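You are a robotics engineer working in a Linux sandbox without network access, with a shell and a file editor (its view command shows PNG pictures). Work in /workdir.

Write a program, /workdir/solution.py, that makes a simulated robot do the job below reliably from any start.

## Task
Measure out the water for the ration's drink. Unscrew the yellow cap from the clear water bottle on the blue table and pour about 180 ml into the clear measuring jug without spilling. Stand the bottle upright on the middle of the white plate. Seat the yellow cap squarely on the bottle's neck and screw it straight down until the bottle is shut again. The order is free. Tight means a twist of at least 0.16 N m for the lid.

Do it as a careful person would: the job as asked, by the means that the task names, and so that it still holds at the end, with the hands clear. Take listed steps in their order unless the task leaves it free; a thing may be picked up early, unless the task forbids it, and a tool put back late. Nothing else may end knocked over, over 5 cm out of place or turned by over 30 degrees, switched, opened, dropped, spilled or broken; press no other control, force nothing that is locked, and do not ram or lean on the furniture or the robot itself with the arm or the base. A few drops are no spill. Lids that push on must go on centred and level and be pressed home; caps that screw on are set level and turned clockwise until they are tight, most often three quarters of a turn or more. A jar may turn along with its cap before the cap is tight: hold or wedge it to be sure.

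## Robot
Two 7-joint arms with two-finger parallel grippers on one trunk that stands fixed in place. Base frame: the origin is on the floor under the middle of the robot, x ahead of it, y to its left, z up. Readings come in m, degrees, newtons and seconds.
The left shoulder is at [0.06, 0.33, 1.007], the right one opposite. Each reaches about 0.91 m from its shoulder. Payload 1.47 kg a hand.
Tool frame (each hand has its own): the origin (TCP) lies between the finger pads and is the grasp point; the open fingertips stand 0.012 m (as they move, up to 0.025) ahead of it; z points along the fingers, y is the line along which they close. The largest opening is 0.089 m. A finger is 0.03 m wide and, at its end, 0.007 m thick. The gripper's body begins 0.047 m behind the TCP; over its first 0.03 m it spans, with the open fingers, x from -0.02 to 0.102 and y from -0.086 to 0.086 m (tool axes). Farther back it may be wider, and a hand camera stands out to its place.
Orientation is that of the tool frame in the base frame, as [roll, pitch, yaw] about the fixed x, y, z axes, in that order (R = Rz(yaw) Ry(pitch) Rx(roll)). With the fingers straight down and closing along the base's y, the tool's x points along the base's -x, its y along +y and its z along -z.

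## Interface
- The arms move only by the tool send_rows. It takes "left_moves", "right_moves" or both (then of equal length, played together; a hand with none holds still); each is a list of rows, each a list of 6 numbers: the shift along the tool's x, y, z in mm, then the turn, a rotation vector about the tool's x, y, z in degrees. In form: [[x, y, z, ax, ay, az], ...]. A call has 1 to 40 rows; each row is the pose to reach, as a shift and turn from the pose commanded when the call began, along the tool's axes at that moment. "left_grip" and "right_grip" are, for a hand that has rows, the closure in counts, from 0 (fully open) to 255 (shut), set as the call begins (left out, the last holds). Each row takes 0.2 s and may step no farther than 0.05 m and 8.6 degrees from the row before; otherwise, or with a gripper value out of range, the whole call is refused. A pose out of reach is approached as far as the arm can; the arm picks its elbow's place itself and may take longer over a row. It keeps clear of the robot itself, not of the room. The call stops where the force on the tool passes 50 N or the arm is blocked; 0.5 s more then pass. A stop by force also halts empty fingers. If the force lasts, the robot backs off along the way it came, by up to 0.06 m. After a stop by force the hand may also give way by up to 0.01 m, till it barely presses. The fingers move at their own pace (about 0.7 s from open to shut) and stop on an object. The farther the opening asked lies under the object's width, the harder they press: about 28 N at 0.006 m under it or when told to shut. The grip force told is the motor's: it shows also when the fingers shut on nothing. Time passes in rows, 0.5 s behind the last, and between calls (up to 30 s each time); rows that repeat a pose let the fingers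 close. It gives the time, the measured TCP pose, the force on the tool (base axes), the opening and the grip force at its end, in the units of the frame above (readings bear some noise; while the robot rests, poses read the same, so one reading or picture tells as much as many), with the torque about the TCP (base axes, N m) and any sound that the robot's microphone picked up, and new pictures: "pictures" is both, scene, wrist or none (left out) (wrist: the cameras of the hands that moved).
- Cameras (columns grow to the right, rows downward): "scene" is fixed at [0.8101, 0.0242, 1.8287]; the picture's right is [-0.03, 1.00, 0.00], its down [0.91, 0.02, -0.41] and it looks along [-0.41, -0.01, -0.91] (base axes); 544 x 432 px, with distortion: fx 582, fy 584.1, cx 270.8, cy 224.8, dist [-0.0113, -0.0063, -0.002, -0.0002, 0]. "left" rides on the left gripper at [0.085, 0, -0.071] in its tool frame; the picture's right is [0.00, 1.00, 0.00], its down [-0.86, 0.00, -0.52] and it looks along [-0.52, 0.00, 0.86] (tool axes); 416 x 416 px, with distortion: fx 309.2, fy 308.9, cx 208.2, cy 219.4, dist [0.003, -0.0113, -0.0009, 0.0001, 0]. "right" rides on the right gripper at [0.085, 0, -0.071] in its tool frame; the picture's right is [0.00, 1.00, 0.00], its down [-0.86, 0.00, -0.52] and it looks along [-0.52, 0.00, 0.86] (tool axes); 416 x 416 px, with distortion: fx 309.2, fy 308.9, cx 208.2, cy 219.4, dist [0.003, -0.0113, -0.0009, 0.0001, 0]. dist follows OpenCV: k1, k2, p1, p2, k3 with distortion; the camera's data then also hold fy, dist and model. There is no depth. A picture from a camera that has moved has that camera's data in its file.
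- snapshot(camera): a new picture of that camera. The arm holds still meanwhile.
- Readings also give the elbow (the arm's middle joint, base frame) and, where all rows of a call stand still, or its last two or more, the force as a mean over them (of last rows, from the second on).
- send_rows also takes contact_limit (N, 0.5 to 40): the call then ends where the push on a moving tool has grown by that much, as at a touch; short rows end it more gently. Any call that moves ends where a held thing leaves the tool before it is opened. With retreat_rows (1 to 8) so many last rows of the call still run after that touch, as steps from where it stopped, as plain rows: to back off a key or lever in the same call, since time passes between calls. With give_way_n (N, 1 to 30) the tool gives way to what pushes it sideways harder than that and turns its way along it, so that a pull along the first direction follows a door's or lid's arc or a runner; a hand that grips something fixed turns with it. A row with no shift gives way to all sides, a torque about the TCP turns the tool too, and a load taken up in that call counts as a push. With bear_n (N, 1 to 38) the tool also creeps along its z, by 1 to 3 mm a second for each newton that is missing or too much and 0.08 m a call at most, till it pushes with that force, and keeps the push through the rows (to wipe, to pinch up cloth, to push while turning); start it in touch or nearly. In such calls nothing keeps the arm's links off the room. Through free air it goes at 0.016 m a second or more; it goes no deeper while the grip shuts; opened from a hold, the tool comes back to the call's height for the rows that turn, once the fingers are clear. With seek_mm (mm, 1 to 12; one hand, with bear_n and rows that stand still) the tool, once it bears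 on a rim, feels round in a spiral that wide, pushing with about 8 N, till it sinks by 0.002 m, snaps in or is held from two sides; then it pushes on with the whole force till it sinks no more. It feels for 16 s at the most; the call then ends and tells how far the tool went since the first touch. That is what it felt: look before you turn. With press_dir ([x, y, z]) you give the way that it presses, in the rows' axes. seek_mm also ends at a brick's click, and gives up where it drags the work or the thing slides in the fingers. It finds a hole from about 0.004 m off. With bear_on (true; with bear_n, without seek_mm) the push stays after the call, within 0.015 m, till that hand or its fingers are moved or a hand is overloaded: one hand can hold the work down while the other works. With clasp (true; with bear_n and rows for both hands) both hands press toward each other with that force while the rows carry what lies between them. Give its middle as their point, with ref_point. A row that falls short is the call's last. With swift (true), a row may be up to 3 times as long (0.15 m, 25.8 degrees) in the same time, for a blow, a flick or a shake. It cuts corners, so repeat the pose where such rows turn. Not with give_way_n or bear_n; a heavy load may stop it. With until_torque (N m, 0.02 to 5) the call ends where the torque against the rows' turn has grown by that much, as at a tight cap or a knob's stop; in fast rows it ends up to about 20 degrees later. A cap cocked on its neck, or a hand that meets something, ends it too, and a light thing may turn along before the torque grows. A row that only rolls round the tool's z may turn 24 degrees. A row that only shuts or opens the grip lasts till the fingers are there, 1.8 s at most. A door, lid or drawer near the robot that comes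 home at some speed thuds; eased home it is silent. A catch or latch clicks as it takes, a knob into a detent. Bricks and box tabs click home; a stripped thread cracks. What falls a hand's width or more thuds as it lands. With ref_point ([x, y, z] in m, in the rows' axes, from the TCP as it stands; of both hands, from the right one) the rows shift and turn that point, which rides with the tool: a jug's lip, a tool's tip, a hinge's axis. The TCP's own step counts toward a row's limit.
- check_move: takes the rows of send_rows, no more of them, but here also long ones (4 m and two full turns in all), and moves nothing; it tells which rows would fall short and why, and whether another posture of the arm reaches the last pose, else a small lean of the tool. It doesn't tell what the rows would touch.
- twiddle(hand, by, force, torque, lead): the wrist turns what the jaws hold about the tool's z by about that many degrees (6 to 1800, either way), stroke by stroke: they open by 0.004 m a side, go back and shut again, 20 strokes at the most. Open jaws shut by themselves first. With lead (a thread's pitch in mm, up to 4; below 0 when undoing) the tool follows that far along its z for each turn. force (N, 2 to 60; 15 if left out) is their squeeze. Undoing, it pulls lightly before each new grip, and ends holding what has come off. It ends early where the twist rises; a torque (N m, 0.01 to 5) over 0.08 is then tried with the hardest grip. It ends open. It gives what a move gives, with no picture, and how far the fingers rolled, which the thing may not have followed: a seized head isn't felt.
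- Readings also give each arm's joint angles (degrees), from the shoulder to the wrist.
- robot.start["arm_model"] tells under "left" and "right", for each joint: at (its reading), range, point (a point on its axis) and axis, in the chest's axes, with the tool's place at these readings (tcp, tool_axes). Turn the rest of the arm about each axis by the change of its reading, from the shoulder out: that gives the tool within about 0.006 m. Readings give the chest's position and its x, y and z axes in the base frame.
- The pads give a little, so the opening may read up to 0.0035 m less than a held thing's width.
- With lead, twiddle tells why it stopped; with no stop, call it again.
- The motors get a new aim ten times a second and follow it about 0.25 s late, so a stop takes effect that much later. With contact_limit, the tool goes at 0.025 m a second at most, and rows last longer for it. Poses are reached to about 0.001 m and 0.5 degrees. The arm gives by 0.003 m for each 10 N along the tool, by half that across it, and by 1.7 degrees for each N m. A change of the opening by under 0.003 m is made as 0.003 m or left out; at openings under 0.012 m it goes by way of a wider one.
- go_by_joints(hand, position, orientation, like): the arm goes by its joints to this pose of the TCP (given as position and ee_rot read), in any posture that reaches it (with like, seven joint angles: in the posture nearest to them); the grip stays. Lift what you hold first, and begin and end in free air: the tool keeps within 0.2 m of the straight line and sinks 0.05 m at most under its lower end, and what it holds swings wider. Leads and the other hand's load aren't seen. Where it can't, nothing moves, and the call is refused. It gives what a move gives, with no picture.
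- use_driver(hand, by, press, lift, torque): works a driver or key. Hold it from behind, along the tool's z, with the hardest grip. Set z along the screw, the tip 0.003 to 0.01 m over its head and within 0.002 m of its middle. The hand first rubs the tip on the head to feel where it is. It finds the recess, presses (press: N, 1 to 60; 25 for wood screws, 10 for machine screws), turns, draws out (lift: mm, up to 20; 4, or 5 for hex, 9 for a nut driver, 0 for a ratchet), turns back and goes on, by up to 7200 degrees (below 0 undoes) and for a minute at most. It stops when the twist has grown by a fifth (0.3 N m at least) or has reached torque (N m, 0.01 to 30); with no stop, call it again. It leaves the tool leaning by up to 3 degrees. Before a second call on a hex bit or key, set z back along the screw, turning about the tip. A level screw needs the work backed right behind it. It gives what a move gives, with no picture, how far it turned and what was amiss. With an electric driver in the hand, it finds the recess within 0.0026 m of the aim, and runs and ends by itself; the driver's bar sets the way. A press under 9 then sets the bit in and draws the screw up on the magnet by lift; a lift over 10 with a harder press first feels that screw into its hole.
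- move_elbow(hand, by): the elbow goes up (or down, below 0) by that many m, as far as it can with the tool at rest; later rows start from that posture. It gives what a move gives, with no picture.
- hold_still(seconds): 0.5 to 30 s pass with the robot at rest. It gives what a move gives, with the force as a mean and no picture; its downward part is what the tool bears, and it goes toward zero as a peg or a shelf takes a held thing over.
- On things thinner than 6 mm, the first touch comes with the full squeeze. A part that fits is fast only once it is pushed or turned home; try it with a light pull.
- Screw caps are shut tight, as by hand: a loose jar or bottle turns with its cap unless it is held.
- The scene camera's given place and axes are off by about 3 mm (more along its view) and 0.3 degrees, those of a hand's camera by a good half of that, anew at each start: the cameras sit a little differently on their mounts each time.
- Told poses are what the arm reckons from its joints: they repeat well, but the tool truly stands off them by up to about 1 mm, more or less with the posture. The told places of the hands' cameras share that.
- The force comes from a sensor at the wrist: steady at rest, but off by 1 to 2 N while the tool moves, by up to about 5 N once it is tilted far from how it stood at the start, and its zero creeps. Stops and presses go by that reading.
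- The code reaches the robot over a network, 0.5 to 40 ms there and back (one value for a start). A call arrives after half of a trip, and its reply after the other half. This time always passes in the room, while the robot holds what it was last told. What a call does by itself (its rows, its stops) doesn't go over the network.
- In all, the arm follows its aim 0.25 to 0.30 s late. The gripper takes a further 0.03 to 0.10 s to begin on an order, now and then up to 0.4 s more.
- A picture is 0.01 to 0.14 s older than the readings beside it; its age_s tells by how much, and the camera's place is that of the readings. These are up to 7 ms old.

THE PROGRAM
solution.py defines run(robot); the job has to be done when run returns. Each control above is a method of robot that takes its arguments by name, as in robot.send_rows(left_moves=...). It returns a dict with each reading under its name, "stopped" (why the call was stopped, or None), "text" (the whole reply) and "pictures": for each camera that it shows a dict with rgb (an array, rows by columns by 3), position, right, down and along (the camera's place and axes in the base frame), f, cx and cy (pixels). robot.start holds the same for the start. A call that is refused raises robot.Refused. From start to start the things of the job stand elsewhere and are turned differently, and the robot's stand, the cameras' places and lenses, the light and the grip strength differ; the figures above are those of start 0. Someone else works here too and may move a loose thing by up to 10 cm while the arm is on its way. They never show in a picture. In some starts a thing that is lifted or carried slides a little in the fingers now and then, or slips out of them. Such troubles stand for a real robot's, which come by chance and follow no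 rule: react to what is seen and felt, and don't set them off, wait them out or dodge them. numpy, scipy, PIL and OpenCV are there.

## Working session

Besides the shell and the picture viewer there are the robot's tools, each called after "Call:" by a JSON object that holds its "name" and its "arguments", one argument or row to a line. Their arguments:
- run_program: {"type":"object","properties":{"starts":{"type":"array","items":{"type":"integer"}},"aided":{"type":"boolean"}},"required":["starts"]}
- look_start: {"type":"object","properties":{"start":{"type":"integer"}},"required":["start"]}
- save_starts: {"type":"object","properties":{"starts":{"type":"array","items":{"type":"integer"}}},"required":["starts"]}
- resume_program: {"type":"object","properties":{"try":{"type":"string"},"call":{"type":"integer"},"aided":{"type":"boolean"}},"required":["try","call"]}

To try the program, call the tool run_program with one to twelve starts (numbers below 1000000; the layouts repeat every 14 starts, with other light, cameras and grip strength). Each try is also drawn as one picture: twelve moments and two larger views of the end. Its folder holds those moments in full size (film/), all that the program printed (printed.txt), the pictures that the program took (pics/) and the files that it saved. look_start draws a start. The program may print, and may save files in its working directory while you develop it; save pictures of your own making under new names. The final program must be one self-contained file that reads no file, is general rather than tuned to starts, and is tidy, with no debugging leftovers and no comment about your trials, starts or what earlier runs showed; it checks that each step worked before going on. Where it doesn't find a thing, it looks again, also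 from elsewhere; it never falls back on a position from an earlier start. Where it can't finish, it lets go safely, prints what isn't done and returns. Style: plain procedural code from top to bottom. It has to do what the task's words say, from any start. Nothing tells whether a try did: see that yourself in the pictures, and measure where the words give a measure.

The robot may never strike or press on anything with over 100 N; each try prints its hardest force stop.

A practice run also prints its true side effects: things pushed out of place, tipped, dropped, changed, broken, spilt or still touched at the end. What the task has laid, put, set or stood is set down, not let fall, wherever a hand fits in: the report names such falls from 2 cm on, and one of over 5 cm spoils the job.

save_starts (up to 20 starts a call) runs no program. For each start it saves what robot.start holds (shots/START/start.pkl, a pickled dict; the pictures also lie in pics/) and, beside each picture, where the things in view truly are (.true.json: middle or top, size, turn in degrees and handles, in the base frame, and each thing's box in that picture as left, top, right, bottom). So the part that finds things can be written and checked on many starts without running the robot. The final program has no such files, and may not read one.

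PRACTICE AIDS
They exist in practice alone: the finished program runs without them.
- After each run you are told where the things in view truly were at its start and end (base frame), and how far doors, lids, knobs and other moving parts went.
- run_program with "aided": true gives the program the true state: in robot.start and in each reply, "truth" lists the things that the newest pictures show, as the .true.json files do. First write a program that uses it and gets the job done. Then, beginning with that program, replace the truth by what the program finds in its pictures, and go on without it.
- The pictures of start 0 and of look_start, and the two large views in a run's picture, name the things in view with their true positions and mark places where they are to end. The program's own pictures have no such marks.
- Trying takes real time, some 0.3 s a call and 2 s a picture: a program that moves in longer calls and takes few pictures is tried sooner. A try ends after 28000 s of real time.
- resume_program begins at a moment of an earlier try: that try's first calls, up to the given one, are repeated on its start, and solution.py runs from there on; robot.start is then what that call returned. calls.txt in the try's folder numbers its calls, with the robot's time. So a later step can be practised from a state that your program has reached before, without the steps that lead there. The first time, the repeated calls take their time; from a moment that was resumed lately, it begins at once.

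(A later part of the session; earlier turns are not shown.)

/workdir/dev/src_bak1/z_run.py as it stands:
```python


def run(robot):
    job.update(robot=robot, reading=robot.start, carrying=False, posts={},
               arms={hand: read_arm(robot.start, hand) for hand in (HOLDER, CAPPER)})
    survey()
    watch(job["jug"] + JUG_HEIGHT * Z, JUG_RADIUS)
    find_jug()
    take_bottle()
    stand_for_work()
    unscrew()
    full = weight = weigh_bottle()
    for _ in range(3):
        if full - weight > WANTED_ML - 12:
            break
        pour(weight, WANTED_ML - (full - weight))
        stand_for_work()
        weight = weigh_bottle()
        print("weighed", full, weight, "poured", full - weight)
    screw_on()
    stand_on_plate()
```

```bash
cd /workdir && ls && cat dev/build.sh && wc -l src/*.py && cat src/a_head.py src/b_arm.py
```

```text
__pycache__
dev
pics
runs
shots
solution.py
src
start0
cd /workdir; cat src/*.py "$@" > solution.py; python3 -m py_compile solution.py
   58 src/a_head.py
  288 src/b_arm.py
  149 src/c_sight.py
  216 src/d_track.py
  388 src/e_steps.py
   61 src/z_run.py
 1160 total
"""Measure 180 ml of water from a capped bottle into a jug, cap the bottle and stand it on the plate.

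One hand holds the bottle from the side; the other works the cap from above and lends its camera.
Lengths are in m, angles in degrees, forces in N and volumes in ml.
"""
import itertools
import warnings

import cv2
import numpy as np
from scipy.optimize import least_squares
from scipy.spatial.transform import Rotation

# The job
WANTED_ML = 180.0
TIGHT_TORQUE = 0.16

# The things; heights count from each thing's foot
BOTTLE_RADIUS, MOUTH_HEIGHT, GRASP_HEIGHT, CARRY_HEIGHT = 0.032, 0.213, 0.088, 0.062
CAP_RADIUS, CAP_TOP, THREAD_PITCH_MM = 0.0157, 0.2165, 3.0
CAP_LENGTH, YELLOW_LENGTH, YELLOW_MIDDLE, RING_LENGTH, RING_MIDDLE = 0.0133, 0.0202, 0.2064, 0.0045, 0.1985
JUG_RADIUS, JUG_FOOT_RADIUS, JUG_HEIGHT, JUG_SPOUT = 0.0585, 0.049, 0.144, 0.0135
PLATE_RADIUS, PLATE_HEIGHT, PLATE_FLOOR = 0.099, 0.019, 0.0065
CLUTTER_HEIGHT, MAP_CELL = 0.11, 0.01

# The weight (as water, its own included) that the bottle keeps at each tilt, and how fast the rest runs out
KEEPING_TILTS = (45, 60, 70, 75, 80, 83, 86, 89, 92, 95, 98, 102, 110)
KEPT_WEIGHTS = (530, 522, 493, 458, 395, 325, 252, 186, 130, 79, 49, 31, 21)
OUTFLOW = 0.032

# The robot
HOLDER, CAPPER = "right", "left"
CAMERA_PLACE, CAMERA_AXIS = np.array([0.085, 0.0, -0.071]), np.array([-0.52, 0.0, 0.86])
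FULL_OPENING, SHUT_TIPS_AHEAD = 0.089, 0.025
POLE = (-0.1, 0.0, 0.04, 1.65)
HAND_BALLS = np.array([[0, 0, -0.247, 0.05], [0, 0, -0.19, 0.048], [0, 0, -0.13, 0.048], [0, 0, -0.085, 0.042],
                       [0, 0.058, -0.055, 0.03], [0, -0.058, -0.055, 0.03], [0.08, 0, -0.072, 0.028],
                       [0, 0.045, -0.005, 0.02], [0, -0.045, -0.005, 0.02]])
BOTTLE_BALLS = np.array([[-0.06, 0, 0, 0.036], [-0.02, 0, 0, 0.033], [0.025, 0, 0, 0.033], [0.07, 0, 0, 0.026],
                         [0.112, 0, 0, 0.017]])
SIDE_POSTURES = [[turn, 50, swivel, 135, 120, 55, -150] for turn, swivel in
                 ((-110, 70), (-60, 50), (-30, 20), (0, 10), (20, -20), (50, -30), (80, -50))]
TOP_POSTURES = [[turn, 10, 0, 85, 0, 85, roll] for turn in (-30, 30) for roll in (-110, 0, 110)]

# The holder's way to a standing bottle, in at its slim shoulder and down round its body, and its way back:
# distances behind the bottle and heights
APPROACH = [(0.15, 0.3), (0.15, 0.16), (0.07, 0.15), (0, 0.145), (0, GRASP_HEIGHT)]
RETREAT = [(0.035, GRASP_HEIGHT + 0.01), APPROACH[2], APPROACH[1]]

X, Y, Z = np.eye(3)
WAYS = np.array([[np.cos(angle), np.sin(angle)] for angle in np.radians(np.arange(0, 360, 7.5))]).T
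STILL = [0.0] * 6
job = {}


class Unfinished(Exception):
    """A step of the job could not be done."""


# ---------------------------------------------------------------- geometry and the arms' model

def turned(axis, degrees):
    return Rotation.from_rotvec(np.radians(degrees) * np.asarray(axis, float)).as_matrix()


def heading(degrees):
    return np.array([np.cos(np.radians(degrees)), np.sin(np.radians(degrees)), 0.0])


def level_tool(yaw):
    """Tool axes with level fingers and the camera on top."""
    return np.column_stack([Z, np.cross(heading(yaw), Z), heading(yaw)])


def hanging_tool(yaw):
    """Tool axes with the fingers straight down."""
    return turned(Z, yaw) @ np.diag([-1.0, 1.0, -1.0])


def at_height(place, z):
    return np.array([place[0], place[1], z])


def apart(a, b):
    return float(np.hypot(a[0] - b[0], a[1] - b[1]))


def other_hand(hand):
    return CAPPER if hand == HOLDER else HOLDER


def read_arm(start, hand):
    """The arm's joint axes and tool in the base frame."""
    model, chest, origin = start["arm_model"][hand], np.array(start["chest axes"]).T, start["chest position"]
    axes = np.array(model["axis"]) @ chest.T
    return {"at": np.array(model["at"]), "range": np.array(model["range"]),
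            "axes": axes / np.linalg.norm(axes, axis=1, keepdims=True),
            "points": np.array(model["point"]) @ chest.T + origin, "tcp": chest @ model["tcp"] + origin,
            "tool": Rotation.from_matrix(chest @ np.array(model["tool_axes"]).T).as_matrix()}


def chain(hand, postures):
    """For each posture: the TCP, the tool's axes, and each joint's point and axis."""
    arm, postures = job["arms"][hand], np.atleast_2d(postures)
    rotation, shift = np.tile(np.eye(3), (len(postures), 1, 1)), np.zeros((len(postures), 3))
    points, axes = [], []
    for point, axis, angles in zip(arm["points"], arm["axes"], np.radians(postures - arm["at"]).T):
        points.append(rotation @ point + shift)
        axes.append(rotation @ axis)
        rotation = rotation @ Rotation.from_rotvec(angles[:, None] * axis).as_matrix()
        shift = points[-1] - rotation @ point
    return rotation @ arm["tcp"] + shift, rotation @ arm["tool"], np.stack(points, 1), np.stack(axes, 1)


def solve(hand, places, tools, postures, rounds=8):
    """The postures nearest to the given ones that reach the poses, and which of them do."""
    low, high = job["arms"][hand]["range"].T
    for _ in range(rounds):
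        tcp, tool, points, axes = chain(hand, postures)
        twist = Rotation.from_matrix(tools @ tool.transpose(0, 2, 1)).as_rotvec()
        error = np.hstack([places - tcp, 0.3 * twist])
        jacobian = np.concatenate([np.cross(axes, tcp[:, None] - points), 0.3 * axes], 2)
        normal = jacobian.transpose(0, 2, 1) @ jacobian + 1e-4 * np.eye(6)
        step = np.degrees(jacobian @ np.linalg.solve(normal, error[..., None]))[..., 0]
        step *= 20 / np.maximum(20, np.abs(step).max(1, keepdims=True))
        postures = np.clip(postures + step, low + 2, high - 2)
    return postures, np.linalg.norm(error, axis=1) < 0.001


def balls(hand, postures):
    """Centres and radii of balls that wrap the arm (9), the hand and the bottle that it may carry."""
    tcp, tool, points, _ = chain(hand, postures)
    riding = np.vstack([HAND_BALLS, BOTTLE_BALLS]) if hand == HOLDER and holds(hand) else HAND_BALLS
    upper = [points[:, 1] + share * (points[:, 3] - points[:, 1]) for share in (0.25, 0.5, 0.75, 1.0)]
    fore = [points[:, 3] + share * (points[:, 5] - points[:, 3]) for share in (0.2, 0.4, 0.6, 0.8, 1.0)]
    centres = np.concatenate([np.stack(upper + fore, 1), tcp[:, None] + riding[:, :3] @ tool.transpose(0, 2, 1)], 1)
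    return centres, np.concatenate([[0.075] * 4, [0.07, 0.07, 0.065, 0.065, 0.06], riding[:, 3]])


def post_gaps(centres, radii, posts):
    """How far each ball stays from the nearest of some upright cylinders (x, y, radius, top)."""
    posts = np.reshape(posts, (-1, 4))
    beside = np.linalg.norm(centres[..., None, :2] - posts[:, :2], axis=-1) - posts[:, 2]
    above = centres[..., None, 2] - posts[:, 3]
    gaps = np.hypot(np.maximum(beside, 0), np.maximum(above, 0)) + np.minimum(np.maximum(beside, above), 0)
    return gaps.min(-1, initial=1.0) - radii


def ball_gaps(centres, radii, other_centres, other_radii):
    return (np.linalg.norm(centres[:, :, None] - other_centres[:, None], axis=-1) - other_radii).min(-1) - radii


def gaps(hand, postures, ignore=()):
    """For each posture and ball, the distance to the robot itself, the table and the known things."""
    centres, radii = balls(hand, postures)
    other = other_hand(hand)
    own_column, other_column = ((*job["arms"][name]["points"][1][:2], 0.07, job["arms"][name]["points"][1][2] + 0.06)
                                for name in (hand, other))
    things = [post for name, posts in job["posts"].items() if name not in ignore for post in posts]
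    result = post_gaps(centres, radii, [POLE, other_column] + things)
    result[:, :18] = np.minimum(result[:, :18], centres[:, :18, 2] - radii[:18] - job["table"])
    result[:, 7:] = np.minimum(result[:, 7:], post_gaps(centres[:, 7:], radii[7:], own_column))
    result[:, 9:] = np.minimum(result[:, 9:], ball_gaps(centres[:, 9:], radii[9:], centres[:, :5], radii[:5]))
    if "other arm" not in ignore:
        other_centres, other_radii = balls(other, joints(other))
        other_radii[:9] += 0.025
        result = np.minimum(result, ball_gaps(centres, radii, other_centres, other_radii))
    return result


def read_map(name, places):
    cells = job["cells"]
    index = np.clip(np.round((places[..., :2] - cells[0, 0]) / MAP_CELL).astype(int), 0, len(cells) - 1)
    return job[name][index[..., 0], index[..., 1]]


def strain(hand, postures, ignore):
    """How awkward each posture is (near joint limits, stretched, close to things), and its least gap."""
    low, high = job["arms"][hand]["range"].T
    cost = (np.maximum(0, 22 - np.minimum(postures - low, high - postures)) ** 2).sum(1) / 100
    cost += np.maximum(0, 60 - postures[:, 3]) ** 2 / 200
    if hand == HOLDER:  # with the upper arm upright, the elbow's path cannot be foreseen
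        cost += np.maximum(0, 20 - postures[:, 1]).clip(max=25) ** 2 / 150
    room = gaps(hand, postures, ignore)
    cost += (np.maximum(0, 0.045 - room) ** 2).sum(1) / 0.015 ** 2
    centres, radii = balls(hand, postures)
    among_clutter = centres[..., 2] - radii < job["table"] + CLUTTER_HEIGHT
    cost += (among_clutter * np.clip(radii + 0.01 - read_map("clutter distance", centres), 0, 0.03)).sum(1) / 0.02
    return cost, room.min(1)


def ranked_routes(hand, routes, dislikes, seeds=None, ignore=()):
    """The routes (lists of poses) that the arm can follow, the easiest first: (cost, index, first posture).

    With seeds, a route starts in a posture of their kind; without, it starts from the arm's present posture.
    """
    least = 0.003 if seeds else min(0.003, gaps(hand, joints(hand)[None], ignore).min() - 0.004)
    routes = [route[:1] + between(route, 0.04, 10) if seeds else between([pose(hand)] + route, 0.04, 10)
              for route in routes]
    starts = np.array(seeds or [joints(hand)], float)
    index, postures = np.repeat(np.arange(len(routes)), len(starts)), np.tile(starts, (len(routes), 1))
    first, worst, total = postures, np.zeros(len(index)), np.array(dislikes, float)[index]
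    for stage in range(max(map(len, routes), default=0)):
        places, tools = (np.array([routes[k][min(stage, len(routes[k]) - 1)][part] for k in index]) for part in (0, 1))
        before, (postures, good) = postures, solve(hand, places, tools, postures, 30 if seeds and not stage else 5)
        if seeds and not stage:
            first = postures
            if seeds is SIDE_POSTURES:
                good &= (first[:, 1] > 12) & (first[:, 4] > 10) & (first[:, 5] > 5) & (first[:, 6] < -95)
            else:
                good &= (np.abs(first[:, 4]) < 75) & (first[:, 5] > 20) & (np.abs(first[:, 2]) < 75)
        else:
            good &= np.abs(postures - before).max(1) < 40
        cost, room = strain(hand, postures, ignore)
        worst, total = np.maximum(worst, cost), total + 0.05 * cost * [stage < len(routes[k]) for k in index]
        index, postures, first, worst, total = (part[good & (room > least)] for part in
                                                (index, postures, first, worst, total))
        if not len(index):
            break
    return [(worst[k] + total[k], index[k], first[k]) for k in np.argsort(worst + total)]


def swing_path(hand, goal):
    """Postures that lead to the goal through free air, higher than anything on the table, or None."""
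    start, random = joints(hand), np.random.default_rng(0)
    least = min(0.02, gaps(hand, np.array([start, goal])).min() - 0.001)
    low, high = job["arms"][hand]["range"].T
    for attempt in range(100):
        via = np.clip((start + goal) / 2 + min(attempt, 35) * random.normal(size=7), low + 10, high - 10)
        legs = [np.linspace(a, b, 3 * int(np.abs(b - a).max() // 24) + 4)[1:] for a, b in ((start, via), (via, goal))]
        path = np.vstack(legs)
        centres, radii = balls(hand, path)
        if gaps(hand, path).min() > least and (centres[:, 4:, 2] - radii[4:]).min() > job["table"] + CAP_TOP + 0.015:
            return path[2::3]
    return None


def between(poses, step, turn):
    """The poses after the first, filled in so that none is more than a step and a turn from the last."""
    result = []
    for (place, tool), (next_place, next_tool) in zip(poses, poses[1:]):
        twist = Rotation.from_matrix(tool.T @ next_tool).as_rotvec(degrees=True)
        count = int(np.ceil(max(np.linalg.norm(next_place - place) / step, np.linalg.norm(twist) / turn, 1)))
        result += [(place + (next_place - place) * k / count, tool @ turned(twist, k / count))
                   for k in range(1, count + 1)]
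    return result


# ---------------------------------------------------------------- moving

def call(control, **arguments):
    reply = getattr(job["robot"], control)(**arguments)
    job["reading"] = {**job["reading"], **reply}
    return reply


def joints(hand):
    return np.array(job["reading"][hand + "_joint angles"])


def pose(hand):
    reading = job["reading"]
    tool = Rotation.from_euler("xyz", reading[hand + "_ee_rot"], degrees=True).as_matrix()
    return np.array(reading[hand + "_position"]), tool


def holds(hand):
    return job["reading"][hand + "_finger_force"] > 8 and job["reading"][hand + "_opening"] > 0.02


def send(hand, poses, **options):
    """Send poses in the base frame as rows."""
    place, tool = pose(hand)
    rows = [[*(1000 * tool.T @ (p - place)), *Rotation.from_matrix(tool.T @ t).as_rotvec(degrees=True)]
            for p, t in poses]
    return call("send_rows", **{hand + "_moves": np.array(rows).tolist()}, **options)


def move(hand, route, step=0.02, turn=5):
    """Go along straight lines through some poses."""
    poses = between([pose(hand)] + route, step, turn)
    for first in range(0, len(poses), 40):
        if send(hand, poses[first:first + 40])["stopped"]:
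            raise Unfinished(f"the {hand} hand was stopped: {job['reading']['stopped']}")


def lower(hand, z, force):
    """Sink slowly toward a height; true if the tool was stopped by a touch on the way."""
    place, tool = pose(hand)
    poses = between([(place, tool), (at_height(place, z), tool)], 0.0015, 5)
    return any(send(hand, poses[first:first + 40], contact_limit=force)["stopped"]
               for first in range(0, len(poses), 40))


def rise(hand):
    """Go straight up, gently at first, to well above everything on the table."""
    place, tool = pose(hand)
    if place[2] < job["table"] + CAP_TOP + 0.08:
        move(hand, [(place + 0.015 * Z, tool)], step=0.005)
        move(hand, [(at_height(place, job["table"] + CAP_TOP + 0.1), tool)])


def swing(hand, path):
    """Go through some postures; false where the robot knows no way to the next."""
    for posture, place, tool in zip(path, *chain(hand, path)[:2]):
        with warnings.catch_warnings():
            warnings.simplefilter("ignore")
            angles = Rotation.from_matrix(tool).as_euler("xyz", degrees=True)
        try:
            reading = call("go_by_joints", hand=hand, position=place.tolist(), orientation=angles.tolist(),
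                           like=posture.tolist())
        except job["robot"].Refused:
            return False
        if reading["stopped"]:
            raise Unfinished(f"the {hand} arm was stopped: {reading['stopped']}")
    return True


def swing_to_route(hand, routes, dislikes, seeds, ignore=()):
    """Go by the joints to the start of the best of some routes, and return that route."""
    ranked = ranked_routes(hand, routes, dislikes, seeds, ignore)
    ranked.sort(key=lambda entry: entry[0] + np.abs(entry[2] - joints(hand)).sum() / 1000)
    for _, index, goal in ranked[:40]:
        path = swing_path(hand, goal)
        if path is not None and swing(hand, path):
            return routes[index]
    raise Unfinished(f"the {hand} hand has no free way to its next place")


def stand_aside():
    """Take the capper out of the holder's way."""
    shoulder = at_height(job["arms"][CAPPER]["points"][1], job["table"] + 0.48)
    routes = [[(shoulder + 0.35 * heading(bearing), hanging_tool(yaw))]
              for bearing in (0, 30) for yaw in (-60, 60, 120)]
    swing_to_route(CAPPER, routes, np.zeros(len(routes)), TOP_POSTURES)


def set_opening(hand, width):
    """Drive the fingers to a width (0 grips) and return the opening reached."""
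    counts = int(np.clip(255 * (1 - width / FULL_OPENING), 0, 255))
    return call("send_rows", **{hand + "_moves": [STILL] * 3, hand + "_grip": counts})[hand + "_opening"]


def borne_ml(hand, seconds=0.5):
    """The downward force on a resting hand, as a volume of water; only its changes during one rest mean much."""
    return -call("hold_still", seconds=seconds)[hand + "_mean force"][2] / 0.00981
```

```bash
cd /workdir && cat src/e_steps.py
```

```text
# ---------------------------------------------------------------- handling the bottle

def side_yaws(place):
    """Headings for the holder's level fingers at a place, and how much each one is disliked."""
    outward = place - job["arms"][HOLDER]["points"][1]
    offsets = np.arange(-60, 61, 10.0)
    return np.degrees(np.arctan2(outward[1], outward[0])) + 30 + offsets, np.abs(offsets) / 40


def finger_heading():
    tool = pose(HOLDER)[1]
    return float(np.degrees(np.arctan2(tool[1, 2], tool[0, 2])))


def side_route(foot, yaw, stages):
    """Level poses at a bottle's stand; each stage is a distance behind it and a height."""
    return [(foot + height * Z - back * heading(yaw), level_tool(yaw)) for back, height in stages]


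def grip_bottle():
    if not 0.052 < set_opening(HOLDER, 0) < 2 * BOTTLE_RADIUS + 0.003:
        set_opening(HOLDER, FULL_OPENING)
        raise Unfinished("the fingers did not close on the bottle")
    job["posts"].pop("bottle", None)


def release_bottle():
    set_opening(HOLDER, FULL_OPENING)
    note_bottle(job["bottle"])


def close_in(first):
    """Go on with the approach, looking before each stage, and grip. If things have moved, back out and say False."""
    yaw, foot = finger_heading(), job["bottle"]
    for stage in range(first, len(APPROACH)):
        if find_bottle([HOLDER, CAPPER] if stage < 3 else [HOLDER]) > 0.03 or (stage < 3 and find_jug() > 0.025):
            move(HOLDER, side_route(foot, yaw, APPROACH[stage - 1::-1]))
            return False
        foot = job["bottle"]
        move(HOLDER, side_route(foot, yaw, APPROACH[stage:stage + 1]), step=0.015)
    grip_bottle()
    return True


def take_bottle():
    """Grasp the standing bottle from the side, unless it is held already."""
    if holds(HOLDER):
        return
    set_opening(HOLDER, FULL_OPENING)
    for _ in range(4):
        yaws, dislikes = side_yaws(job["bottle"])
        routes = [side_route(job["bottle"], yaw, APPROACH) for yaw in yaws]
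        swing_to_route(HOLDER, routes, dislikes, SIDE_POSTURES, ("bottle",))
        if close_in(1):
            return
    raise Unfinished("the bottle did not stay where it was seen")


def carry(routes, dislikes):
    """Carry the upright bottle to the start of the best of some routes: low if it can, climbing well before the end."""
    place, tool = pose(HOLDER)[0], level_tool(finger_heading())
    ways = []
    for height, route in itertools.product((CARRY_HEIGHT, JUG_HEIGHT + 0.05), routes):
        (goal, goal_tool), z = route[0], job["table"] + GRASP_HEIGHT + height
        short = goal + (place - goal) * 0.1 / max(0.1, apart(place, goal))
        corners = (short, z), (short, max(z, goal[2])), (goal, max(z, goal[2]))
        ways.append([(at_height(place, z), tool)] + [(at_height(*corner), goal_tool) for corner in corners] + route)
    dislikes = np.concatenate([dislikes, np.add(dislikes, 0.7)])
    ranked = ranked_routes(HOLDER, ways, dislikes)
    if not ranked:
        stand_aside()
        ranked = ranked_routes(HOLDER, ways, dislikes)
    if not ranked:
        raise Unfinished("there is no free way to carry the bottle")
    move(HOLDER, ways[ranked[0][1]][:5], step=0.015, turn=4)


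def carry_over(spots):
    """Carry the bottle over the best of some spots, each given with its dislike, to stand it there."""
    routes, dislikes, stages = [], [], [(0, GRASP_HEIGHT + CARRY_HEIGHT), (0, GRASP_HEIGHT)] + RETREAT
    for spot, dislike in spots:
        yaws, yaw_dislikes = side_yaws(spot)
        routes += [side_route(spot, yaw, stages) for yaw in yaws]
        dislikes += list(dislike + yaw_dislikes)
    carry(routes, dislikes)


def set_down(z, stages):
    """Lower the bottle until it stands on a surface at about this height, let go and draw back by some stages."""
    touched = lower(HOLDER, z + GRASP_HEIGHT - 0.015, 3)
    if not touched or not holds(HOLDER):
        raise Unfinished("the bottle was not set down")
    job["bottle"] = at_height(pose(HOLDER)[0], z)
    release_bottle()
    move(HOLDER, side_route(job["bottle"], finger_heading(), RETREAT[:stages]), step=0.012)


def bare_spots(near, room):
    """Bare spots on the table that the capper reaches from above, each with its dislike; the best first."""
    spots = [at_height(cell, job["table"]) for cell in job["cells"][::4, ::4][job["bare distance"][::4, ::4] > room]]
    spots = [spot for spot in spots if apart(spot, job["jug"]) > 0.16 and apart(spot, job["plate"]) > 0.15]
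    spots = [near] * (apart(near, job["jug"]) > 0.12 and apart(near, job["plate"]) > 0.13) + spots
    dislikes = [4 * apart(spot, near) + 0.5 * (spot is not near) for spot in spots]
    routes = [[(spot + height * Z, hanging_tool(0)) for height in (0.31, CAP_TOP)] for spot in spots]
    best = {}
    for cost, index, _ in ranked_routes(CAPPER, routes, dislikes, TOP_POSTURES, ("bottle", "other arm")):
        best.setdefault(index, cost)
    if not best:
        raise Unfinished("there is no bare spot within reach")
    return [(spots[index], cost) for index, cost in best.items()][:8]


def stand_for_work():
    """Have the bottle standing on the table within the capper's reach, and held squarely."""
    for _ in range(3):
        take_bottle()
        spots = bare_spots(job["bottle"], 0.065)
        if spots[0][0] is job["bottle"] and np.linalg.norm(pose(HOLDER)[0] - job["bottle"] - GRASP_HEIGHT * Z) < 0.015:
            return
        carry_over(spots)
        set_down(job["table"], 2)  # it may have slid in the fingers, so it is taken anew
        if close_in(3):
            return
    raise Unfinished("the bottle did not stay where it was set down")


def weigh_bottle():
    """The standing bottle's weight as a volume of water: the load that goes when it is let go just off the table."""
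    weights, (place, tool) = [], pose(HOLDER)
    for _ in range(5):
        move(HOLDER, [(place + 0.003 * Z, tool)])
        held = borne_ml(HOLDER)
        release_bottle()
        weights.append(held - borne_ml(HOLDER))
        place, job["bottle"] = place + 0.001 * tool[:, 2], job["bottle"] + 0.001 * tool[:, 2]  # each grip nudges it on
        move(HOLDER, [(place, tool)])
        grip_bottle()
    return float(np.mean(sorted(weights)[1:-1]))


# ---------------------------------------------------------------- the cap

def centre_over(middle, length, top):
    """Bring the capper over a yellow part, to work at a cap's top this high. Return that point and the tool's axes.

    Two looks from opposite sides cancel the offset of the camera.
    """
    hover, low = at_height(middle, top + 0.08), at_height(middle, top + 0.01)
    stages = (at_height(middle, job["table"] + CAP_TOP + 0.08), 0), (hover, 0), (hover, 0.5), (hover, 1), (low, 1)
    routes = [[(place, hanging_tool(yaw + share * turn)) for place, share in stages]
              for yaw in range(0, 360, 30) for turn in (-180, 180)]
    for _ in range(3):
        route = swing_to_route(CAPPER, routes, np.zeros(len(routes)), TOP_POSTURES)
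        seen = []
        for leg in (route[1:2], route[2:4]):
            move(CAPPER, leg, turn=8)
            found = sightings(picture(CAPPER), length, middle[2] if length == RING_LENGTH else None)
            found = [(share, place) for place, share in found if share > 0.6 and apart(place, middle) < 0.03]
            seen += [max(found, key=lambda sighting: sighting[0])[1]] if found else []
        if len(seen) == 2 and apart(*seen) < 0.016:
            return at_height(np.mean(seen, 0), top), route[-1][1]
        rise(CAPPER)
        routes = [other for other in routes if abs(other[0][1][:, 0] @ route[0][1][:, 0]) < 0.7]
    raise Unfinished("the cap or the neck is not seen from above")


def centre_over_neck():
    length, height = yellow_part()
    top, tool = centre_over(job["bottle"] + height * Z, length, job["bottle"][2] + CAP_TOP)
    job["bottle"] = at_height(top, job["bottle"][2])
    return top, tool


def feel_cap(top, tool):
    """The height of the cap's top, felt with the shut fingertips."""
    set_opening(CAPPER, 0)
    above = top + (SHUT_TIPS_AHEAD + 0.015) * Z
    move(CAPPER, [(at_height(above, pose(CAPPER)[0][2]), tool), (above, tool)])
    if not lower(CAPPER, above[2] - 0.03, 3):
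        raise Unfinished("the cap was not felt")
    height = pose(CAPPER)[0][2] - SHUT_TIPS_AHEAD
    move(CAPPER, [(above, tool)])
    set_opening(CAPPER, 0.06)
    return height


def grip_cap():
    if abs(set_opening(CAPPER, 0) - 2 * CAP_RADIUS) > 0.002:
        set_opening(CAPPER, 0.06)
        raise Unfinished("the fingers did not close on the cap")


def take_cap(top, tool):
    """Grip the cap from above, and return how high its top was felt to be."""
    height = feel_cap(top, tool)
    move(CAPPER, [(at_height(top, height + 0.0105), tool)], step=0.01)
    grip_cap()
    return height


def regain_cap():
    """Look for the cap that has left the fingers. It may be on the neck again; from the table it is picked up."""
    neck, level = job["bottle"] + YELLOW_MIDDLE * Z, job["table"] + CAP_LENGTH / 2
    for camera in looks([CAPPER], at_height(pose(CAPPER)[0], level), 0.1):
        whole = sightings(camera, YELLOW_LENGTH)
        if any(share > 0.75 and np.linalg.norm(place - neck) < 0.03 for place, share in whole):
            job["open"] = False
            return
        for place, share in sightings(camera, CAP_LENGTH, level):
            if share > 0.75 and 0.04 < apart(place, neck) < 0.6:
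                take_cap(*centre_over(place, CAP_LENGTH, job["table"] + CAP_LENGTH))
                rise(CAPPER)
                return
    raise Unfinished("the fallen cap is not found")


def open_bottle():
    """Have the cap off the bottle and in the capper's fingers."""
    stand_for_work()
    if job["open"] and not holds(CAPPER):
        regain_cap()
    if job["open"]:
        return
    job.setdefault("shut top", take_cap(*centre_over_neck()))
    job["table"] = job["bottle"][2] = job["shut top"] - CAP_TOP
    job["table doubt"] = 0.002
    for _ in range(3):
        if "come off" in str(call("twiddle", hand=CAPPER, by=-900, force=30, lead=-THREAD_PITCH_MM)["stopped"]):
            job["open"] = True
            rise(CAPPER)
            return
    raise Unfinished("the cap did not come off")


def seat_cap():
    """Set the held cap on the neck and take it anew, as it may have slid in the fingers."""
    top, tool = centre_over_neck()
    seated = top + 0.0125 * Z
    move(CAPPER, [(at_height(seated, pose(CAPPER)[0][2]), tool), (seated + 0.022 * Z, tool)])
    if not lower(CAPPER, seated[2] - 0.014, 4):
        raise Unfinished("the cap did not meet the neck")
    if pose(CAPPER)[0][2] > seated[2] + 0.0035:
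        reading = call("send_rows", **{CAPPER + "_moves": [STILL] * 3}, bear_n=8, seek_mm=6)
        if "it sank" not in str(reading["stopped"]) or pose(CAPPER)[0][2] > seated[2] + 0.008:
            raise Unfinished("the cap did not sink onto the neck")
    job["open"] = False
    set_opening(CAPPER, 0.042)
    for place in (seated + 0.004 * Z, seated):
        move(CAPPER, [(place, tool)])
    grip_cap()
    call("send_rows", **{CAPPER + "_moves": [STILL] * 3}, bear_n=5)


def shut_bottle():
    """Seat the cap and screw it down; it has to end tight and as low as it stood at first."""
    open_bottle()
    seat_cap()
    reading = call("twiddle", hand=CAPPER, by=720, force=30, lead=THREAD_PITCH_MM, torque=1.5 * TIGHT_TORQUE)
    set_opening(CAPPER, 0.06)
    place, tool = pose(CAPPER)
    move(CAPPER, [(place + 0.04 * Z, tool)])
    height = feel_cap(at_height(place, job["shut top"]), tool)
    rise(CAPPER)
    if "torque" not in str(reading["stopped"]) or abs(height - job["shut top"]) > 0.0012:
        raise Unfinished("the cap is not screwed tight")
    release_bottle()
    move(HOLDER, side_route(job["bottle"], finger_heading(), APPROACH[-1:]))
    grip_bottle()


# ---------------------------------------------------------------- pouring

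def pouring_pose(jug, yaw, tilt):
    """The holder's pose with the bottle tilted toward the jug, its mouth coming over the jug's middle."""
    height = np.interp(tilt, (0, 30, 70, 92, 115), (0.138, 0.11, 0.055, 0.055, 0.095))
    return jug + (JUG_HEIGHT + height) * Z - 0.14 * level_tool(yaw)[:, 1], level_tool(yaw) @ turned(Z, tilt)


def hand_tilt():
    return float(np.degrees(np.arccos(np.clip(pose(HOLDER)[1][2, 0], -1, 1))))


def tilt_bottle(end):
    tilts = np.linspace(hand_tilt(), end, int(abs(end - hand_tilt()) // 4) + 2)[1:]
    move(HOLDER, [pouring_pose(*job["aim"], tilt) for tilt in tilts], turn=6)


def tilt_that_keeps(weight):
    return float(np.interp(weight, KEPT_WEIGHTS[::-1], KEEPING_TILTS[::-1]))


def drained(weights, tilts, seconds):
    """What is left of the weights after some time; the flow grows with the power 1.25 of what a tilt cannot keep."""
    excess = np.maximum(weights - np.interp(tilts, KEEPING_TILTS, KEPT_WEIGHTS), 0)
    return weights - excess + excess / (1 + OUTFLOW * excess ** 0.25 * seconds) ** 4


def bring_to_jug(weight):
    """Tilt the open bottle to just short of pouring, with its mouth seen to be over the jug."""
    for _ in range(4):
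        watch(job["jug"] + JUG_HEIGHT * Z, JUG_RADIUS)
        find_jug()
        for _ in range(3):
            yaws, dislikes = side_yaws(job["jug"])
            carry([[pouring_pose(job["jug"], yaw, tilt) for tilt in (0, 30, 70, 92, 110)] for yaw in yaws], dislikes)
            if find_jug() < 0.012:
                break
        job["aim"] = job["jug"], finger_heading()
        tilt_bottle(tilt_that_keeps(weight + 40) - 2)
        if find_jug() < 0.02 and apart(find_mouth(), job["jug"]) < JUG_RADIUS - 0.025:
            return
        tilt_bottle(0)
        stand_for_work()
    raise Unfinished("the bottle's mouth could not be brought over the jug")


def pour(weight, amount):
    """Pour an amount in small steps of tilt, and return what the bottle must have weighed before.

    The force reading jumps with every move, so only its fall during a rest tells of the flow. Many guesses at the
    true weight and at how the bottle leans in the fingers are followed at once; each counts by how well it foretells
    that fall.
    """
    random, count = np.random.default_rng(0), 8000
    before, leans = weight + 0.018 * weight * random.standard_t(4, count), 0.12 * random.standard_t(2, count)
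    weights, misfits = before, np.zeros(count)
    clock, load = job["reading"]["time_s"], None
    for _ in range(150):
        last_load, load = load, borne_ml(HOLDER)
        tilt, now = hand_tilt(), job["reading"]["time_s"] - 0.25
        leans += (random.random(count) < 0.002) * random.normal(0, 1.5, count)
        last_weights, weights, clock = weights, drained(weights, tilt + leans, now - clock), now
        if last_load is not None:
            misfits += 4 * np.log1p(((load - last_load - weights + last_weights) / 2.1) ** 2 / 7)
        first, left, soon, settled, lean = np.average(
            [before, weights, drained(weights, tilt + leans, 1), drained(weights, tilt + leans, 1e6), leans],
            axis=1, weights=np.exp(misfits.min() - misfits))
        goal = first - amount
        if soon < goal or (left - settled < 2 and tilt > KEEPING_TILTS[-1] - 1) or not holds(HOLDER):
            break
        if left - settled < 16 and settled > goal - 4 and tilt < KEEPING_TILTS[-1] - 1:
            tilt_bottle(np.clip(tilt_that_keeps(max(left - 60, goal - 10)) - lean, tilt + 0.4, tilt + 3.9))
            now, load = job["reading"]["time_s"] - 0.4, None
            weights, clock = drained(weights, tilt + leans, now - clock), now
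    tilt_bottle(0)
    return first


def measure_out():
    """Pour, weigh the bottle again, and top up if much is missing."""
    for _ in range(4):
        open_bottle()
        weight = weigh_bottle()
        poured = job.get("full weight", weight) - weight
        if poured > WANTED_ML - 20:
            print(f"By the bottle's weight, the jug holds {poured:.0f} ml.")
            return
        bring_to_jug(weight)
        first = "full weight" not in job
        job.setdefault("full weight", weight)
        weight = pour(weight, WANTED_ML - poured)
        if first:
            job["full weight"] = weight
    raise Unfinished("too little water came out")


# ---------------------------------------------------------------- the plate

def stand_on_plate():
    """Stand the bottle on the plate, draw back and see that it is on the middle."""
    for tolerance in (0.011, 0.014, 0.02):
        take_bottle()
        for _ in range(4):
            stand_aside()
            carry_over([(job["plate"] + PLATE_FLOOR * Z, 0)])
            watch(job["plate"] + PLATE_HEIGHT * Z, PLATE_RADIUS)
            if find_plate([CAPPER]) < 0.02:
                break
        move(HOLDER, [(at_height(job["plate"], pose(HOLDER)[0][2]), level_tool(finger_heading()))])
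        set_down(job["table"] + PLATE_FLOOR, len(RETREAT))
        stand = job["bottle"]
        find_plate([HOLDER, CAPPER])
        if find_bottle([HOLDER]) < 0.02 and apart(stand, job["plate"]) < tolerance:
            return
        rise(HOLDER)
    raise Unfinished("the bottle is not on the middle of the plate")
```

```bash
cd /workdir && cat src/z_run.py src/d_track.py
```

```text
# ---------------------------------------------------------------- the whole job

def recover():
    """After a mishap: right the bottle, raise the empty holder and take the capper out of its way."""
    if "cells" not in job:
        return
    if "aim" in job and hand_tilt() > 5:
        tilt_bottle(0)
    if not (job["open"] and holds(CAPPER)):
        set_opening(CAPPER, 0.06)
    job["poor views"].append(pose(CAPPER)[0])
    rise(CAPPER)
    if not holds(HOLDER):
        if "bottle" not in job["posts"]:
            job["bottle"] = at_height(pose(HOLDER)[0], job["table"])
        release_bottle()
        rise(HOLDER)
    stand_aside()


def put_bottle_down():
    if holds(HOLDER):
        carry_over(bare_spots(job["bottle"], 0.065))
        set_down(job["table"], len(RETREAT))


def put_cap_down():
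    if holds(CAPPER):
        spots = bare_spots(job["bottle"] + 0.12 * Y, 0.04)
        routes = [[(spot + height * Z, hanging_tool(0)) for height in (0.31, 0.04)] for spot, _ in spots]
        move(CAPPER, swing_to_route(CAPPER, routes, [dislike for _, dislike in spots], TOP_POSTURES))
        if lower(CAPPER, job["table"] + 0.01, 3):
            set_opening(CAPPER, 0.06)
        rise(CAPPER)


def succeeds(*actions):
    try:
        for action in actions:
            action()
    except (Unfinished, ValueError, job["robot"].Refused) as trouble:
        print(f"Trouble: {trouble}.")
        return False
    return True


def run(robot):
    job.clear()
    job.update({"robot": robot, "reading": robot.start, "open": False, "posts": {}, "poor views": [],
                "arms": {hand: read_arm(robot.start, hand) for hand in (HOLDER, CAPPER)}})
    steps = [(survey, "finding the things"), (open_bottle, "opening the bottle"), (measure_out, "pouring the water"),
             (shut_bottle, "screwing the cap on"), (stand_on_plate, "standing the bottle on the plate")]
    for index, (step, _) in enumerate(steps):
        if not (succeeds(step) or succeeds(recover, step) or succeeds(recover, step)):
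            for action in (recover, put_bottle_down, put_cap_down):
                succeeds(action)
            print("Not done: " + ", ".join(name for _, name in steps[index:]) + ".")
            return
    print("The water is measured out, and the shut bottle stands on the plate.")


def yellow_part():
    """Length and middle height of what is yellow on the bottle: the cap with the ring under it, or the ring alone."""
    return (RING_LENGTH, RING_MIDDLE) if job["open"] else (YELLOW_LENGTH, YELLOW_MIDDLE)


def neck_estimates(camera):
    """Clear sightings of that part, each as its middle and the weight (inverse covariance) that it deserves."""
    (length, height), estimates = yellow_part(), []
    ring_from_above = job["open"] and camera["position"][2] > job["bottle"][2] + height + 0.12
    for middle, share in sightings(camera, length, job["bottle"][2] + height if ring_from_above else None):
        distance = np.linalg.norm(middle - camera["position"])
        along = np.outer(middle - camera["position"], middle - camera["position"]) / distance ** 2
        is_held_cap = job["open"] and np.linalg.norm((np.eye(3) - along) @ (pose(CAPPER)[0] - middle)) < 0.03
        if share > 0.75 and not is_held_cap:
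            estimates.append((middle, (np.eye(3) - along) / (0.002 + 0.005 * distance) ** 2
                              + along / (distance * (0.025 + 0.06 * distance)) ** 2))
    return estimates


def fuse(estimates):
    """The place that fits several estimates best, its doubt along each axis, and how much they disagree."""
    spread = np.linalg.inv(sum(weight for _, weight in estimates))
    middle = spread @ sum(weight @ place for place, weight in estimates)
    return middle, np.sqrt(np.diag(spread)), sum((p - middle) @ weight @ (p - middle) for p, weight in estimates)


def agreeing_groups(estimates):
    return [[other for other in estimates if fuse([estimate, other])[2] < 12] for estimate in estimates]


# ---------------------------------------------------------------- keeping track of the things

def picture(camera):
    return call("snapshot", camera=camera)["pictures"][camera]


def note_bottle(foot):
    job["bottle"] = foot
    job["posts"]["bottle"] = [(*foot[:2], BOTTLE_RADIUS, foot[2] + 0.14), (*foot[:2], 0.018, foot[2] + CAP_TOP)]


def note_jug(foot, handle):
    job["jug"] = foot
    job["posts"]["jug"] = [(*(foot + reach * heading(handle))[:2], radius, foot[2] + JUG_HEIGHT)
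                           for reach, radius in ((0, JUG_RADIUS + 0.003), (0.085, 0.018), (-0.055, 0.018))]


def map_table(cameras):
    """Find where the table is bare (a camera sees its blue there) and where other things lie on it."""
    cells = grid(job["bottle"], 0.7, MAP_CELL)
    distance = {name: np.linalg.norm(cells - job[name][:2], axis=-1) for name in ("bottle", "jug", "plate")}
    bare = distance["bottle"] < 0.05
    for camera in cameras:
        colours, seen = level_view(camera, cells, job["table"])
        tint = colours - colours.mean(-1, keepdims=True)
        sample = seen & (np.minimum.reduce(list(distance.values())) < 0.25) & (colours.mean(-1) > np.log(80))
        if sample.sum() > 500:
            blueness = tint[..., 2] - tint[..., 0]
            sample &= blueness > np.median(blueness[sample])
            bare |= (seen & (np.linalg.norm(tint - np.median(tint[sample], 0), axis=-1) < 0.07)
                     & (np.abs(colours.mean(-1) - np.median(colours[sample].mean(-1))) < 0.35))
    regions = cv2.connectedComponents(cv2.medianBlur(np.uint8(bare), 3), connectivity=4)[1]
    bare = np.uint8(regions == regions[len(cells) // 2, len(cells) // 2])
    top = cv2.fillConvexPoly(np.zeros_like(bare), cv2.convexHull(cv2.findNonZero(bare)), 1)
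    clutter = (cv2.erode(top, np.ones((5, 5))) > bare) & (distance["jug"] > 0.12) & (distance["plate"] > 0.12)
    clutter = cv2.morphologyEx(np.uint8(clutter), cv2.MORPH_OPEN, np.ones((3, 3)))
    job["cells"] = cells
    job["bare distance"], job["clutter distance"] = (MAP_CELL * cv2.distanceTransform(mask, cv2.DIST_L2, 5)
                                                     for mask in (bare, 1 - clutter))


def within_reach(place):
    return np.linalg.norm(place - job["reading"]["chest position"] - 0.55 * X) < 0.75


def spot_everything(cameras):
    """Place the bottle, and by it the table's height, then the plate and the jug. False if one is missing."""
    estimates = [estimate for camera in cameras for estimate in neck_estimates(camera)]
    caps = [fuse(group) for group in agreeing_groups(estimates) if len(group) > 1]
    caps = [cap for cap in caps if cap[1][2] < 0.009 and within_reach(cap[0])]
    if not caps:
        return False
    middle, doubt, _ = min(caps, key=lambda cap: cap[1][2] + 0.001 * cap[2])
    job["table"], job["table doubt"] = middle[2] - YELLOW_MIDDLE, doubt[2]
    note_bottle(middle - YELLOW_MIDDLE * Z)

    plates = sorted((spot_plate(camera, middle, 0.55) for camera in cameras), key=lambda match: -match[0])
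    plates = [match for match in plates if match[0] > 0.6 and apart(match[1], plates[0][1]) < 0.04]
    if not plates:
        return False
    _, job["plate"], job["plate weight"] = max(plates, key=lambda match: match[2])

    jugs = [(*spot_jug(camera, middle, 0.55), camera["position"]) for camera in cameras]
    jugs = [(score + 0.3 * max((other[0] for other in jugs if apart(other[1], foot) < 0.015
                                and apart(other[3], eye) > 0.15), default=0), foot, handle)
            for score, foot, handle, eye in jugs if apart(foot, job["plate"]) > PLATE_RADIUS + 0.03]
    if not any(match[0] > 0.65 for match in jugs):  # a faint match needs a second one, seen from elsewhere
        return False
    note_jug(*max(jugs, key=lambda match: match[0])[1:])
    map_table(cameras)
    return True


def survey():
    """Find the things; as long as one is missing, turn the hands' cameras to more places and add their pictures."""
    cameras = [picture(name) for name in ("scene", HOLDER, CAPPER)]
    places = {hand: pose(hand)[0] + 0.04 * Z for hand in (HOLDER, CAPPER)}
    targets = [middle for camera in cameras for middle, _ in neck_estimates(camera) if within_reach(middle)][:2]
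    targets += [job["reading"]["chest position"] + ahead * X + left * Y - 0.2 * Z
                for left in (0.1, -0.45, 0.45) for ahead in (0.8, 0.4)]
    while not spot_everything(cameras):
        if not targets:
            raise Unfinished("the bottle, the jug and the plate were not all found")
        target, tool = targets.pop(0), hanging_tool(0)
        for hand, place in places.items():
            place = place + 0.4 * ((target - place)[0] - 0.15) * X
            sight = target - place - tool @ CAMERA_PLACE
            move(hand, [(place, turned(np.cross(tool @ CAMERA_AXIS, sight / np.linalg.norm(sight)), 45) @ tool)])
            cameras.append(picture(hand))
    watch(job["jug"] + JUG_HEIGHT * Z, JUG_RADIUS)
    find_jug()


def hidden_share(eye, points, hand):
    """The share of some points that an arm hides from an eye."""
    (centres,), radii = balls(hand, joints(hand))
    lines = points - eye
    share = np.clip((centres - eye) @ lines.T / (lines ** 2).sum(1), 0, 1)
    return (np.linalg.norm(eye + share[..., None] * lines - centres[:, None], axis=-1) < radii[:, None]).any(0).mean()


def watch(target, radius, elsewhere=False):
    """Bring the capper's camera to a clear view of a round thing, high up and on its own side.

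    A cap that it holds is kept over bare table where that can be done.
    """
    job["poor views"] += [pose(CAPPER)[0]] * elsewhere
    outline = target + radius * np.array([heading(angle) for angle in range(0, 360, 20)])
    routes, dislikes = [], []
    for yaw, slant, distance in itertools.product(range(-135, 46, 30), (15, 30, 45, 60), (0.38, 0.5, 0.62, 0.78, 1)):
        eye = target + distance * (np.cos(np.radians(slant)) * Z - np.sin(np.radians(slant)) * heading(yaw))
        tool = hanging_tool(yaw) @ turned(Y, 17 - slant)
        place = eye - tool @ CAMERA_PLACE
        if place[2] > job["table"] + 0.42:
            poor = sum(np.exp(-(np.linalg.norm(place - view) / 0.15) ** 2) for view in job["poor views"])
            bad_drop = 1.5 * (apart(place, job["jug"]) < 0.12) + 0.8 * (read_map("bare distance", place) < 0.03)
            routes.append([(place, tool)])
            dislikes.append(6 * hidden_share(eye, outline, HOLDER) + 4 * distance + (slant / 50) ** 2
                            + 2 * (target - place)[1] + 4 * poor + holds(CAPPER) * bad_drop)
    swing_to_route(CAPPER, routes, dislikes, TOP_POSTURES)


def looks(cameras, target, radius):
    """Pictures of a round thing, as long as more are asked for: by these cameras, the others, then from elsewhere."""
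    for camera in dict.fromkeys(cameras + [CAPPER, "scene"]):
        yield picture(camera)
    for _ in range(3):
        watch(target, radius, elsewhere=True)
        yield picture(CAPPER)


def find_jug():
    """Bring the jug's place up to date, and return how far it has moved."""
    for camera in looks([CAPPER], job["jug"] + JUG_HEIGHT * Z, JUG_RADIUS):
        score, foot, handle = spot_jug(camera, job["jug"], 0.1)
        moved = apart(foot, job["jug"])
        if score > (0.55 if moved < 0.015 else 0.66):
            note_jug(foot, handle)
            return moved
    raise Unfinished("the jug is no longer seen")


def find_plate(cameras):
    """Bring the plate's place up to date, and return how far it has moved."""
    for camera in looks(cameras, job["plate"] + PLATE_HEIGHT * Z, PLATE_RADIUS):
        score, foot, weight = spot_plate(camera, job["plate"], 0.12)
        moved = apart(foot, job["plate"])
        if score > (0.5 if moved < 0.02 else 0.6):
            job["plate weight"] = weight + job["plate weight"] * (moved < 0.02)
            job["plate"] = at_height(job["plate"] + (foot - job["plate"]) * weight / job["plate weight"], job["table"])
            return moved
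    raise Unfinished("the plate is no longer seen")


def find_bottle(cameras):
    """Bring the place of the standing bottle up to date, and return how far it has moved."""
    height, estimates = yellow_part()[1], []
    expected = job["bottle"] + height * Z, np.diag(np.array([0.04, 0.04, job["table doubt"]]) ** -2)
    for attempt, camera in enumerate(looks(cameras, expected[0], 0.1)):
        estimates += [estimate for estimate in neck_estimates(camera) if fuse([expected, estimate])[2] < 16]
        places = [fuse([expected] + group) for group in agreeing_groups(estimates)]
        places = [place for place in places if place[1].max() < 0.008]
        if places and attempt >= len(cameras) - 1:
            middle = min(places, key=lambda place: place[1].max() + 0.0003 * place[2])[0]
            if "shut top" not in job:  # until the cap has been felt, the table's height is known only by sight
                job["table"] = job["bottle"][2] = middle[2] - height
            moved = apart(middle, job["bottle"])
            note_bottle(at_height(middle, job["bottle"][2]))
            return moved
    raise Unfinished("the bottle is no longer seen standing")


def find_mouth():
    """Where the mouth of the held, tilted bottle is."""
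    place, tool = pose(HOLDER)
    ring = place + (RING_MIDDLE - GRASP_HEIGHT) * tool[:, 0]
    for attempt in range(3):
        if attempt:
            watch(job["jug"] + JUG_HEIGHT * Z, JUG_RADIUS, elsewhere=True)
        found = sightings(picture(CAPPER), RING_LENGTH, ring[2], tool[:, [1, 2, 0]])
        found = [(share, middle) for middle, share in found if share > 0.4 and apart(middle, ring) < 0.08]
        if found:
            return max(found, key=lambda sighting: sighting[0])[1] + (MOUTH_HEIGHT - RING_MIDDLE) * tool[:, 0]
    raise Unfinished("the bottle's mouth is not seen")
```

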